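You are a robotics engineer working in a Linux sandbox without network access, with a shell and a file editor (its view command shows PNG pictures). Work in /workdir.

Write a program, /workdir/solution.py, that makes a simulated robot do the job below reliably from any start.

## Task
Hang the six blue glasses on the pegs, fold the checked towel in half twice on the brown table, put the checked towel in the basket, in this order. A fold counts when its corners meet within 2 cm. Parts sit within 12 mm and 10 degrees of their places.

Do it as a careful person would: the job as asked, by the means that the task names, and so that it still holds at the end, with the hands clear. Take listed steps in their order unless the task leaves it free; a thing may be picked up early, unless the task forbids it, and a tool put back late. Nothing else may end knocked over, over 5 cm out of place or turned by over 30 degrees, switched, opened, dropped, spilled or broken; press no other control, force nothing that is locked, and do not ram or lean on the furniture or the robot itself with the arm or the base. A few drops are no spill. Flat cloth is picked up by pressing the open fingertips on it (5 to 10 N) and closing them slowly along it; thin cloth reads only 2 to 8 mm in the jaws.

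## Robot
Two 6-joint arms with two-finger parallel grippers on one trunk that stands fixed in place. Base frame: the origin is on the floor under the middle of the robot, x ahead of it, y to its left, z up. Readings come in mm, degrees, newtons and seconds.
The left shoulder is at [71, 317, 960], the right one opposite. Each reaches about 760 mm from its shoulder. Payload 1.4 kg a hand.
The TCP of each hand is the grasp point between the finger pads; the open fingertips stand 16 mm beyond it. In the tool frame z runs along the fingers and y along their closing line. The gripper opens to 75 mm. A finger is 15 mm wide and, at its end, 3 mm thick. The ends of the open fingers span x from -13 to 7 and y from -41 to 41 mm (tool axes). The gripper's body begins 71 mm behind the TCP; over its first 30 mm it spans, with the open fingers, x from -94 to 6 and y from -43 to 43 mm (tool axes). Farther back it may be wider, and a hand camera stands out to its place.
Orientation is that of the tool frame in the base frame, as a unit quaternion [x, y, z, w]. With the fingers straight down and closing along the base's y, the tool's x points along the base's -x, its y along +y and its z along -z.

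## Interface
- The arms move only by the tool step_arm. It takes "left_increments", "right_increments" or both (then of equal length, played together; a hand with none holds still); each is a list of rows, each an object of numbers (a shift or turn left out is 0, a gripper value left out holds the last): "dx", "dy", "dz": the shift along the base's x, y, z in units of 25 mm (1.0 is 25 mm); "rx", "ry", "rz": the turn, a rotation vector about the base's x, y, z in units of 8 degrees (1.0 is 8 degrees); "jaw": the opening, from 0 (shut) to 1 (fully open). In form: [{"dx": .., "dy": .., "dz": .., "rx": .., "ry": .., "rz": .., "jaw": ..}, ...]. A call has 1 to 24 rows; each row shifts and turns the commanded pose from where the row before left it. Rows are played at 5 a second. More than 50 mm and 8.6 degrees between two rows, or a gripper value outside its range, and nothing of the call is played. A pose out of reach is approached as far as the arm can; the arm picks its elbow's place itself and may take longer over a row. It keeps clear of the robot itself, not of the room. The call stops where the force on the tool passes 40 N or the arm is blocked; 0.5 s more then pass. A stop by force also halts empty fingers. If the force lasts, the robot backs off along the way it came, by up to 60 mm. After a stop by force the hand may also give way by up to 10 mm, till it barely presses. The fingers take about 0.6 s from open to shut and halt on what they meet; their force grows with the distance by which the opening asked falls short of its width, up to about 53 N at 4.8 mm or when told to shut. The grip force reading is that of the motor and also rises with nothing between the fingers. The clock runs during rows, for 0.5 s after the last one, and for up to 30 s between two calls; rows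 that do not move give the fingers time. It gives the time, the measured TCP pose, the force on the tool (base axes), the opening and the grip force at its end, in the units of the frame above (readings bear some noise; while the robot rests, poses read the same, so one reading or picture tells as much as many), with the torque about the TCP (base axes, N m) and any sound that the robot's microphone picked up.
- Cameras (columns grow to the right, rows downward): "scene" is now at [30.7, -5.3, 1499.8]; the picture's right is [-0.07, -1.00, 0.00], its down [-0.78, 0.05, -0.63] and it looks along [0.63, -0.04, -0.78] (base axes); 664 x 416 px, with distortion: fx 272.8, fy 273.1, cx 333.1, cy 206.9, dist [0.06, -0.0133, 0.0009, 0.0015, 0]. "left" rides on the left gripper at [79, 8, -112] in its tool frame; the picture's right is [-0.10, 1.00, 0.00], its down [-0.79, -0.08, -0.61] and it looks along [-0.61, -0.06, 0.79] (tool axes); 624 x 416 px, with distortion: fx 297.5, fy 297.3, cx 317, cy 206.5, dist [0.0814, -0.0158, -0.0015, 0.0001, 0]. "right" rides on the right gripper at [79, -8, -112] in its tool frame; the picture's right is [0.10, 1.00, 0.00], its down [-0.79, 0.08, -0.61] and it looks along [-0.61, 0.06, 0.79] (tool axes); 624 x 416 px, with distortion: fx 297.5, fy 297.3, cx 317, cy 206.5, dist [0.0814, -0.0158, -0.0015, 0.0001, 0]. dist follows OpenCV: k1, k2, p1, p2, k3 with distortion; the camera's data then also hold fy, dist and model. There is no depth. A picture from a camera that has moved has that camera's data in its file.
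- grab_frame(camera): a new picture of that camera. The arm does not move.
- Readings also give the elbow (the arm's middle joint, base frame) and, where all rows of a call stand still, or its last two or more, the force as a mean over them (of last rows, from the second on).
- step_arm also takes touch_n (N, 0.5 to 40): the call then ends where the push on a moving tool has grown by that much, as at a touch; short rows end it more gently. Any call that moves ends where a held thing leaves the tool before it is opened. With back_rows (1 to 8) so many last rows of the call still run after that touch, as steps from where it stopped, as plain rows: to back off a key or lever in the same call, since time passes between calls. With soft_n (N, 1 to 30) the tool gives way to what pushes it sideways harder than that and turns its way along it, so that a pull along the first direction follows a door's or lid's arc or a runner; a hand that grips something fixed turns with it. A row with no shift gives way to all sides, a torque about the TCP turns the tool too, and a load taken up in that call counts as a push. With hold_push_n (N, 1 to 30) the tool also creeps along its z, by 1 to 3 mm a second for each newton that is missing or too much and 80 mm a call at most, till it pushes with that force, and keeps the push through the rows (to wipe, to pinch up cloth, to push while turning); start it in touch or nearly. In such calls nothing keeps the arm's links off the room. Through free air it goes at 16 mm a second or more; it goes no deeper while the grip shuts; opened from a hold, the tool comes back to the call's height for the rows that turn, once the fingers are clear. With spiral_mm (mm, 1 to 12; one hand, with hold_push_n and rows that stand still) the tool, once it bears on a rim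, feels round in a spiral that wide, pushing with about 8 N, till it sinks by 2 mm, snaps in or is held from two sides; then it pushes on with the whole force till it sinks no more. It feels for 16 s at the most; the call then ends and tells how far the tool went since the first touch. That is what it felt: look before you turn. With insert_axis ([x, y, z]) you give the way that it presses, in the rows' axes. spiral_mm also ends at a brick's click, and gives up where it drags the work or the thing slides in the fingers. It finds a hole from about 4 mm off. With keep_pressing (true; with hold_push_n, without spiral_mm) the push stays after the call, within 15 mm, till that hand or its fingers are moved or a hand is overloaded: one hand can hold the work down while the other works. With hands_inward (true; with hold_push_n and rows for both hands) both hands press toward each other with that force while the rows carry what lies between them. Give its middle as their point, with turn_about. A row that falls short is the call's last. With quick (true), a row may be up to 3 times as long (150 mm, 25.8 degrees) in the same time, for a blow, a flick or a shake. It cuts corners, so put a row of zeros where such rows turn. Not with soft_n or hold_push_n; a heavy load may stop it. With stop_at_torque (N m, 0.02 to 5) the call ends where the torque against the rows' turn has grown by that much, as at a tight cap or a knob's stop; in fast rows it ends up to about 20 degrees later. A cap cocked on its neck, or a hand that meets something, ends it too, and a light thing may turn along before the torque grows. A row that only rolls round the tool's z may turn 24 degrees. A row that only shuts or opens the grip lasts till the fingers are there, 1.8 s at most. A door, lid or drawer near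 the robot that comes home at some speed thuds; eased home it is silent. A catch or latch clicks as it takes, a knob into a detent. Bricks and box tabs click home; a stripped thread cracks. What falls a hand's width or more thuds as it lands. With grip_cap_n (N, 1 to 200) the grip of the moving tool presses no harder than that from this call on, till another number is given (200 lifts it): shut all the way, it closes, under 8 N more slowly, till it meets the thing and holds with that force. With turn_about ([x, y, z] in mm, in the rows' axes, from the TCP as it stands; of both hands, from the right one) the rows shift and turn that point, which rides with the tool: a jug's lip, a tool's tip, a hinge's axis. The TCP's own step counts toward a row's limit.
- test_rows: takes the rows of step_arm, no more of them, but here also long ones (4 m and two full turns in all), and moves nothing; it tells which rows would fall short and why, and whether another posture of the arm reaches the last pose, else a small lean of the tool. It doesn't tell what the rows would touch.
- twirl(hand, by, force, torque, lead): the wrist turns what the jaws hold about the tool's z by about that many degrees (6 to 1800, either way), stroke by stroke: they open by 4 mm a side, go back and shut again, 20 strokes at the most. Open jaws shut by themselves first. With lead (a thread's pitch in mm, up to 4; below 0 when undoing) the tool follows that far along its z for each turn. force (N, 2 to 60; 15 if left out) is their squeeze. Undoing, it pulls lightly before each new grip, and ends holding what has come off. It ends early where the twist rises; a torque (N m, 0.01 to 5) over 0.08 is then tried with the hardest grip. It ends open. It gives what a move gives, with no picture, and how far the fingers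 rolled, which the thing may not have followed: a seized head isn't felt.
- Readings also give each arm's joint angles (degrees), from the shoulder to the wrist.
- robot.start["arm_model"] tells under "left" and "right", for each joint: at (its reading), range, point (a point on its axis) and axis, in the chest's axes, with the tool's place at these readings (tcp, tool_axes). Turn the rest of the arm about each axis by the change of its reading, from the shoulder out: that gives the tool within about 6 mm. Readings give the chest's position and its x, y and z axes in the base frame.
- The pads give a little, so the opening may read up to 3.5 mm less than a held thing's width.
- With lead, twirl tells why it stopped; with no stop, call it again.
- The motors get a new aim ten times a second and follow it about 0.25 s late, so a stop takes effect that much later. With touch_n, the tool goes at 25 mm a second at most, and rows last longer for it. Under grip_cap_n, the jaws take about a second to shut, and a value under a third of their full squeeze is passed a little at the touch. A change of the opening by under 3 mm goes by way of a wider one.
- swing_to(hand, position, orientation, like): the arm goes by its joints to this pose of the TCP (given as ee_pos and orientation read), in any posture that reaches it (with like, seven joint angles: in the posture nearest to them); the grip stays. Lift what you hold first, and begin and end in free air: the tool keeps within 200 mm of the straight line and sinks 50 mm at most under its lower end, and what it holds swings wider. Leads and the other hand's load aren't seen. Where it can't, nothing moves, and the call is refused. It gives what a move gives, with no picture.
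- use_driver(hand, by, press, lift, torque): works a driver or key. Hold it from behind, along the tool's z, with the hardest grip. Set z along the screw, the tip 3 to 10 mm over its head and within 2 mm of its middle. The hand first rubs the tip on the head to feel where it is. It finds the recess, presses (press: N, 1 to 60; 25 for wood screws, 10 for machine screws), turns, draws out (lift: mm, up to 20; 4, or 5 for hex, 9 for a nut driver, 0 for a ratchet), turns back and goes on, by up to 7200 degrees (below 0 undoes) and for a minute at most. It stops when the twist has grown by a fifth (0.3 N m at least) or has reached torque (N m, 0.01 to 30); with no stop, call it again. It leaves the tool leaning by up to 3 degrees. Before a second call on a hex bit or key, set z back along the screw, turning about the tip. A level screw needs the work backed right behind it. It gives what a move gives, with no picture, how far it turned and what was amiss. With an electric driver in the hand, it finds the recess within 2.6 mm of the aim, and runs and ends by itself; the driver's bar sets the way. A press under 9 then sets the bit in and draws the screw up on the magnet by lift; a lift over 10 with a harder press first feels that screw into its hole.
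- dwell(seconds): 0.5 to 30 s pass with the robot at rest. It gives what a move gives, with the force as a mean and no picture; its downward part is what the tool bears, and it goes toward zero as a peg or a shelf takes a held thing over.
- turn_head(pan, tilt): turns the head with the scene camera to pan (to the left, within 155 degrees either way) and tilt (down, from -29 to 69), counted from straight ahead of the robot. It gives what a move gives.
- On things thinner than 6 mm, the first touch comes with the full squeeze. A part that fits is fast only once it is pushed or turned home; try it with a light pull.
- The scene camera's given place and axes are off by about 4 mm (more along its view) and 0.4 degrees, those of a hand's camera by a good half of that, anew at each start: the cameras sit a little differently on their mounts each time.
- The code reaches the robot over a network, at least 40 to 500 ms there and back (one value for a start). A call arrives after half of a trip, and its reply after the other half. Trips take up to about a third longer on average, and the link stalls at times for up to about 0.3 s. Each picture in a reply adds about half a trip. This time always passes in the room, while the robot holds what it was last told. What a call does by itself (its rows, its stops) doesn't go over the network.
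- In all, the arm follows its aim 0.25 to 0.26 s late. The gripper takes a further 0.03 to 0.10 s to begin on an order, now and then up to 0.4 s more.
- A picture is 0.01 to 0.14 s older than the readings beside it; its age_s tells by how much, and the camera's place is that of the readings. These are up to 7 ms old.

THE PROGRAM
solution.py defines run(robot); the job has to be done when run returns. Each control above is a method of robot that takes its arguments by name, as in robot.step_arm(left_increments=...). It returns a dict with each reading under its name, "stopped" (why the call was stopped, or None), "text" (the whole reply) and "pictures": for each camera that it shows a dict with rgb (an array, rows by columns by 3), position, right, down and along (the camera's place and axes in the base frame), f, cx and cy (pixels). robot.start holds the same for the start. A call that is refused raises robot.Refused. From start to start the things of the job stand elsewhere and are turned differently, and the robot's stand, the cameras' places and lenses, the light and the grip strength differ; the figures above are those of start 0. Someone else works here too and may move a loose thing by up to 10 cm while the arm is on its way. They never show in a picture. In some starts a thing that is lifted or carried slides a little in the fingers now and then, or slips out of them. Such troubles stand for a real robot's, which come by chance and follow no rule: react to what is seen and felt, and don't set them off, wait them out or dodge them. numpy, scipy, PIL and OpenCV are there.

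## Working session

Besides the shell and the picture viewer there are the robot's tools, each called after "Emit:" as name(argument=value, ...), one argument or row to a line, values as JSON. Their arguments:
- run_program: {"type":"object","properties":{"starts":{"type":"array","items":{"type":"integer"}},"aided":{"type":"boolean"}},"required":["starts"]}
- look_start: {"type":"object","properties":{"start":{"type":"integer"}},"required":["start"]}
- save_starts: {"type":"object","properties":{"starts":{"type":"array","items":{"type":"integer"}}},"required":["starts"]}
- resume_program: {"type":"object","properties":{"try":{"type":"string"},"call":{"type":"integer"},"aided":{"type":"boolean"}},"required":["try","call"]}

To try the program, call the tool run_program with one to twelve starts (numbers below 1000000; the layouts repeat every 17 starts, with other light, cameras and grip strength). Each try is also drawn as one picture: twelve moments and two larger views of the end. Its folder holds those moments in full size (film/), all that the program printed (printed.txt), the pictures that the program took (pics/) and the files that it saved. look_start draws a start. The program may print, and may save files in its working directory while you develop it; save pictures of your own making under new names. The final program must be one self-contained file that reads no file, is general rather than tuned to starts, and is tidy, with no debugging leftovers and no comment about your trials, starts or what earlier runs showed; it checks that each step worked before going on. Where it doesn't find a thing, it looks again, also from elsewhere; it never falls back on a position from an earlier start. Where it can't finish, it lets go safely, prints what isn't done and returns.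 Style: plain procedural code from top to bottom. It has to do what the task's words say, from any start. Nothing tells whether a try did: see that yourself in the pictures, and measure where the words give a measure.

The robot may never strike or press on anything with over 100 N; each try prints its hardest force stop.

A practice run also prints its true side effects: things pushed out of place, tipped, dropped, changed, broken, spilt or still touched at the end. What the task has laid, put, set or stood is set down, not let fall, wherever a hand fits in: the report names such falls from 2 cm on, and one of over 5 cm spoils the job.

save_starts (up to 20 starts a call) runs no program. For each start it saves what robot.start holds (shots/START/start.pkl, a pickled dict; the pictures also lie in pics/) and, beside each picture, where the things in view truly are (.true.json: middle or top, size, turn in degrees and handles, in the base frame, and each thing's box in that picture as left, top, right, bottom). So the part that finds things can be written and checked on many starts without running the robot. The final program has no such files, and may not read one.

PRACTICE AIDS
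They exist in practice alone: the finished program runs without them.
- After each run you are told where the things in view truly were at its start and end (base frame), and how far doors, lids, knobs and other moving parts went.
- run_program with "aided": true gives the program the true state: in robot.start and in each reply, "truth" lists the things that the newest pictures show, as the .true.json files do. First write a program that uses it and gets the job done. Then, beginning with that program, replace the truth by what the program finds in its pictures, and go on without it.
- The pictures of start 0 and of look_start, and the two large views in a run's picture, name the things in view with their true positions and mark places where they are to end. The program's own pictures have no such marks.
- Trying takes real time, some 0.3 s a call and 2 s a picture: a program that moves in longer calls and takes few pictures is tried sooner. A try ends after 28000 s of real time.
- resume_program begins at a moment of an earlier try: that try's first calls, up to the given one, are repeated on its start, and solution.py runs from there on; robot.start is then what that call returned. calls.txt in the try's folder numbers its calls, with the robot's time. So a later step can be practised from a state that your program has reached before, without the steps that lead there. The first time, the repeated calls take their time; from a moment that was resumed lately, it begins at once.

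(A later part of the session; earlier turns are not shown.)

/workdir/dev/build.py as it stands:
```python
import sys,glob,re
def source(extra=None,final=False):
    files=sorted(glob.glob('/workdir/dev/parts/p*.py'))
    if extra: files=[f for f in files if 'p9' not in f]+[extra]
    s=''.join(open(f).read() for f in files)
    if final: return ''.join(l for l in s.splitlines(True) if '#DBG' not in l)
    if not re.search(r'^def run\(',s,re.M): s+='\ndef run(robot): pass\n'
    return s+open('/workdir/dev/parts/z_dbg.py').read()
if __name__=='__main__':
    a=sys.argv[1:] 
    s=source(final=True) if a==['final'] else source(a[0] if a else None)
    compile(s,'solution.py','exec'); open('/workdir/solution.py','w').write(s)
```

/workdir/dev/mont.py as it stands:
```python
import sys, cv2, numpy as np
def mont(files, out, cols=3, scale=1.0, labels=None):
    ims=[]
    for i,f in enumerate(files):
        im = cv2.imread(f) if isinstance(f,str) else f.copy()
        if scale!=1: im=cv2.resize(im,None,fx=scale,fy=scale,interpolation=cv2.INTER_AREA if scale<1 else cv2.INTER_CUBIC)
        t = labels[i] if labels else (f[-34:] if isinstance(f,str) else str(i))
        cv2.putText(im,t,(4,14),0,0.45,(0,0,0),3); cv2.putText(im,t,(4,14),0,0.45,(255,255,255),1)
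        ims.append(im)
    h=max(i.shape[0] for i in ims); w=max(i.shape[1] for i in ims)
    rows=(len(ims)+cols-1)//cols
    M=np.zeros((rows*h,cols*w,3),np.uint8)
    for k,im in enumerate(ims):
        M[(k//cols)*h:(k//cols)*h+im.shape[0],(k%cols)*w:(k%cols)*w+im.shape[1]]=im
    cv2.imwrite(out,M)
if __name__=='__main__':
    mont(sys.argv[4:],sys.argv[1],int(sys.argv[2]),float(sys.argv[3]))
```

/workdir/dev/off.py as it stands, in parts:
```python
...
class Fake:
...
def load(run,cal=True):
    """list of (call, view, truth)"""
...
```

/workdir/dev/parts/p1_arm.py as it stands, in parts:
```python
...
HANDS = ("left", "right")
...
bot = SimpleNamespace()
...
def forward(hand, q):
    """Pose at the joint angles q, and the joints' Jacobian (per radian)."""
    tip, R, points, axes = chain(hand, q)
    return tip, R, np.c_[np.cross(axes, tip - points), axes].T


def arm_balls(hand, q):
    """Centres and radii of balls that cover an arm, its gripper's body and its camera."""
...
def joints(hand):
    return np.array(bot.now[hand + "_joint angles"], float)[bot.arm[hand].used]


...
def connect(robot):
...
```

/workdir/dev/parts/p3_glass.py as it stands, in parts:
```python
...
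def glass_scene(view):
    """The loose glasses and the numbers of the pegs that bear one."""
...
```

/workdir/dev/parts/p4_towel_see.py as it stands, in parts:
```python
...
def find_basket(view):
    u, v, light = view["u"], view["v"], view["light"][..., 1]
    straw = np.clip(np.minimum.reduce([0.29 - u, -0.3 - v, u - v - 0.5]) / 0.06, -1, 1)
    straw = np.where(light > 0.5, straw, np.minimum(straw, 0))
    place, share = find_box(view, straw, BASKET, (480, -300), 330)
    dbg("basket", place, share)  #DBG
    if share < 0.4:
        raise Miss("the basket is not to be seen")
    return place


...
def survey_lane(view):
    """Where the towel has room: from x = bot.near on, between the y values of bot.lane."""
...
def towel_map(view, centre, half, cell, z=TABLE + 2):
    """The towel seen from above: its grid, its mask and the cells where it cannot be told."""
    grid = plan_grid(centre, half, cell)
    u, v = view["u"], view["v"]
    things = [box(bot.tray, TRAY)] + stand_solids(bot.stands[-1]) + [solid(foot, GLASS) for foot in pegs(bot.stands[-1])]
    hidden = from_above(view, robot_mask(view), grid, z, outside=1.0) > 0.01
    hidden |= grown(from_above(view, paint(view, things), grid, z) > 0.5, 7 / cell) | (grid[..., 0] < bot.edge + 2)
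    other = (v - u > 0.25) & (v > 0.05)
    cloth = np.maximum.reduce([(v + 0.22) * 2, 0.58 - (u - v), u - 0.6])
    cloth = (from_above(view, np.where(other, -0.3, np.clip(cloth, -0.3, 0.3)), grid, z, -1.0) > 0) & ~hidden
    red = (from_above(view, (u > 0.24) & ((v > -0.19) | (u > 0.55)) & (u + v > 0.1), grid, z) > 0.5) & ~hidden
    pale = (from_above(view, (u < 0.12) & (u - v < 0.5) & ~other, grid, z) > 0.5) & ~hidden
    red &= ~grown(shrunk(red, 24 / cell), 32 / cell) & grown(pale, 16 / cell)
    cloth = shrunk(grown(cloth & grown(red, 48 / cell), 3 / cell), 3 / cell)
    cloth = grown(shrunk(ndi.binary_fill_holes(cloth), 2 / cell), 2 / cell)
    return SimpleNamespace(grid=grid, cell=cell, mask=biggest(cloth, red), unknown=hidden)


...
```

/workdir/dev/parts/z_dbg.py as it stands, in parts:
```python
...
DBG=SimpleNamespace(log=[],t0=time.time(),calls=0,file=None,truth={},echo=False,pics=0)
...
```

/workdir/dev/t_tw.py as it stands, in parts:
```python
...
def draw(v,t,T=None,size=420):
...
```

View /workdir/dev/m1.png

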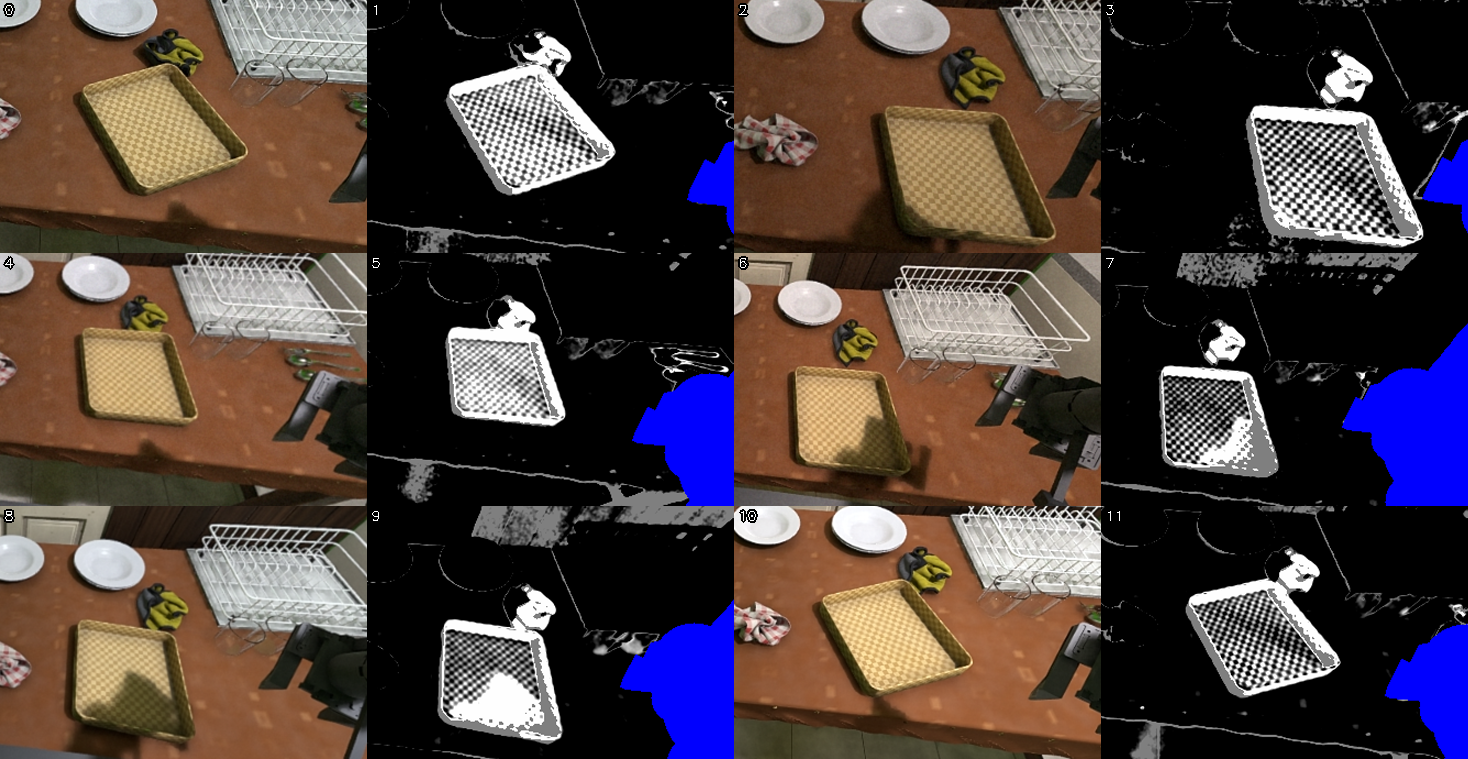

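```bash
cd /workdir/dev; python3 - <<'E'
p='parts/p4_towel_see.py'; s=open(p).read()
s=s.replace("[0.29 - u, -0.3 - v, u - v - 0.5]) / 0.06","[0.28 - u, -0.24 - v, u - v - 0.34]) / 0.06")
s=s.replace("""    cloth = np.maximum.reduce([(v + 0.22) * 2, 0.58 - (u - v), u - 0.6])
""","""    yellow = u - v - np.interp(view["light"][..., 1], (0.8, 1.05), (0.58, 0.36))
    cloth = np.maximum.reduce([(v + 0.22) * 2, -yellow, u - 0.6])
""")
s=s.replace("(u < 0.12) & (u - v < 0.5) & ~other","(u < 0.12) & (yellow < -0.06) & ~other")
open(p,'w').write(s)
E
cat > t_x.py <<'E'
from off import *
ims=[]
for s in (20,21,22,25,26,27,37,38,39,44):
    V=load(f'009_start{s}'); c=pickle.load(open(f'/workdir/runs/009_start{s}/mark_glasses.pkl','rb'))
    sc=[v for v in V if v['name']=='scene' and v['call']<=c[0]]; v=sc[-1]
    bot.stands=[]; DBG.echo=False; loose,_=glass_scene(sc[1]); bot.tray_seen=np.mean(loose,0)[:2]
    bot.stands=c[1]['stands']; bot.tray=None; survey_lane(v); DBG.echo=True
    T={t['name']:t for t in v['all']}
    print(s,bot.tray,bot.basket,np.array(bot.lane),[(T[n]['centre'][:2],T[n].get('yaw',T[n].get('turn'))) for n in ('draining tray','basket') if n in T])
    if s==26:
        for v in V:
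            if v['call'] in (216,239,218,219,242,198):
                c=(480,40) if v['name']=='scene' else forward(v['name'],v['joints'][v['name']])[0][:2]
                from t_tw import draw; ims.append(draw(v,towel_map(v,c,*((280,1.5) if v['name']=='scene' else (170,1.0)))))
mont(ims,'m1.png',6,0.62)
E
python3 t_x.py
```

```text
20 [444.9 435.2   4.5] [ 536.6 -288.2  -65. ] [-111.3  298.6] [([451.0, 430.0], -86.0), ([538.0, -289.0], -66.0)]
21 [393.7 290.8  -6.9] [ 431.7 -399.2   -2.2] [-254.3  150.9] [([403.0, 292.0], -97.0), ([440.0, -409.0], -89.0)]
22 [452.6 443.5   3. ] [ 541.9 -290.6   -0.7] [-149.  309.] [([452.0, 446.0], -87.0), ([541.0, -297.0], -89.0)]
25 [347.7 501.1  -5.1] [ 385.7 -239.1   -0.8] [-98.  363.6] [([355.0, 498.0], -95.0), ([389.0, -245.0], -90.0)]
26 [304.9 384.   -3.4] [ 386.  -270.    -7.7] [-117.3  248.9] [([304.0, 383.0], -94.0), ([380.0, -275.0], -95.0)]
27 [445.6 349.2   3.9] [ 524.9 -325.1  -68.1] [-152.3  213.4] [([452.0, 344.0], -86.0), ([529.0, -326.0], -68.0)]
37 [445.9 436.    4.5] [ 537.2 -286.3  -65. ] [-109.3  299.4] [([451.0, 430.0], -86.0), ([538.0, -289.0], -66.0)]
38 [391.7 292.4  -6.8] [ 430.3 -406.7   -2.1] [-262.   152.7] [([403.0, 292.0], -97.0), ([440.0, -409.0], -89.0)]
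39 [449.8 442.1   2.9] [ 538.7 -288.5    0.1] [-148.3  307.7] [([453.0, 446.0], -87.0), ([541.0, -297.0], -89.0)]
44 [447.4 346.5   3.5] [ 526.  -319.9  -68.2] [-147.2  211.2] [([452.0, 344.0], -86.0), ([529.0, -326.0], -68.0)]
```

View /workdir/dev/m1.png

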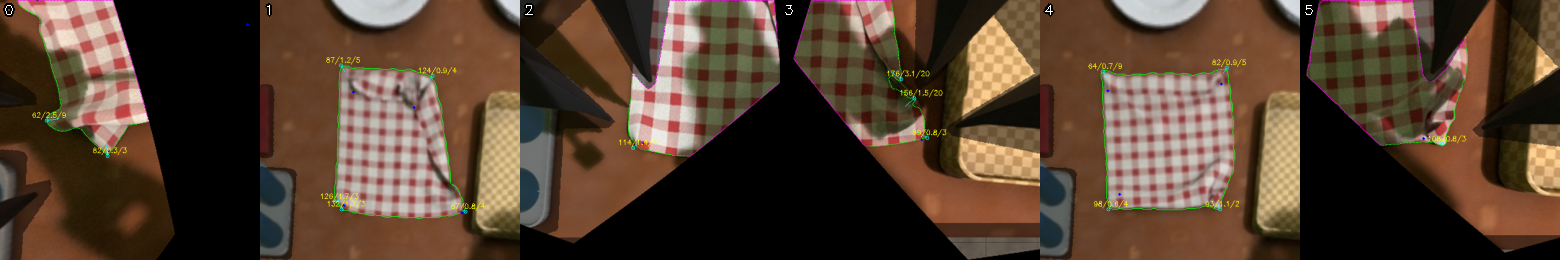

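```bash
cd /workdir/dev; cat simbot.py t_sp.py; python3 - <<'E'
from off import *
st=pickle.load(open('/workdir/shots/3/start.pkl','rb')); connect(Fake(st))
print(bot.arm['left'].range, bot.arm['right'].range)
L=pickle.load(open('/workdir/runs/009_start26/log.pkl','rb'))
for e in L:
    if e['call'] in (243,247,250,253,255,256) and 'clock' in e['r']:
        bot.now=e['r']; a,b=(arm_balls(h,joints(h)) for h in HANDS); print(e['call'],(np.linalg.norm(a[:, None, :3] - b[:, :3], axis=2) - a[:, 3:] - b[:, 3]).min())
E
```

```text
"""a kinematic stand-in for the robot: catches exceptions and unreachable poses offline"""
from off import *
import off
class Kin:
    Refused=RuntimeError
    def __init__(s,pics): s.pics=pics; s.w={h:75. for h in HANDS}; s.t=0; s.grip=3.
    def step_arm(s,**kw):
        r=dict(bot.now,stopped=None,text='')
        for h in HANDS:
            rows=kw.get(h+'_increments')
            if rows is None: continue
            for row in rows:
                assert np.linalg.norm([row[k] for k in('dx','dy','dz')])*25<=50 and np.linalg.norm([row[k] for k in('rx','ry','rz')])*8<=8.6,row
                if 'jaw' in row: assert 0<=row['jaw']<=1; s.w[h]=max(row['jaw']*75,s.grip)
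            a=bot.arm[h]; q=np.zeros(7); q[a.used]=a.sent+DROOP-FRICTION*a.side; r[h+'_joint angles']=q; r[h+'_width']=s.w[h]; n=len(rows)
        s.t+=0.2*n+0.5; r['clock']=round(s.t,1)
        c=clearance({h:bot.arm[h].aim for h in HANDS})
        if c<5: print('CLEARANCE',c,[bot.arm[h].aim[0] for h in HANDS])
        return r
    def grab_frame(s,camera): return dict(pictures={camera:s.pics[camera]})
import build
exec(open('simbot.py').read().replace('from off import *','exec(open("off.py").read())'))
dbg_call=lambda t:None
for s,calls in ((3,(29,62)),(4,(29,62,84)),(10,(29,64,84)),(9,(29,))):
    V=load(f'007_start{s}'); sc=[v for v in V if v['name']=='scene']; find_lane(sc[1]); bot.stands=[]; glass_scene(sc[1])
    bot.dice=np.random.default_rng(1)
    for v in sc:
        if v['call'] not in calls: continue
        print('==',s,v['call']); bot.robot=Kin({'scene':v,'left':v,'right':v})
        for h in HANDS:
            a=bot.arm[h]; a.goal=inverse(h,ready_pose(h))[0]; a.sent=read_joints(a.goal,0,a.errors); a.aim=ready_pose(h); a.unsure=False
        look=lambda c,v=v:v
        towel=towel_map(v,(bot.near+130,np.mean(bot.lane)),330,1.5); t=time.time()
        lies_open(towel); spread_once(towel); park(); print('cpu',time.time()-t,'robot',bot.robot.t)
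    exec(build.source().split('def look(camera)')[1].split('def add_colours')[0].join(['def look(camera)','']))
[[-148.  -88.    2.  -88.    2. -118.]
 [ 173.  118.  175.   88.  178.  118.]] [[-148.  -88.    2.  -88.    2. -118.]
 [ 173.  118.  175.   88.  178.  118.]]
243 21.342660037792143
247 32.8349005746652
250 23.175563442172958
253 5.767888336050291
255 3.8884184385233738
256 4.849861351766862
```

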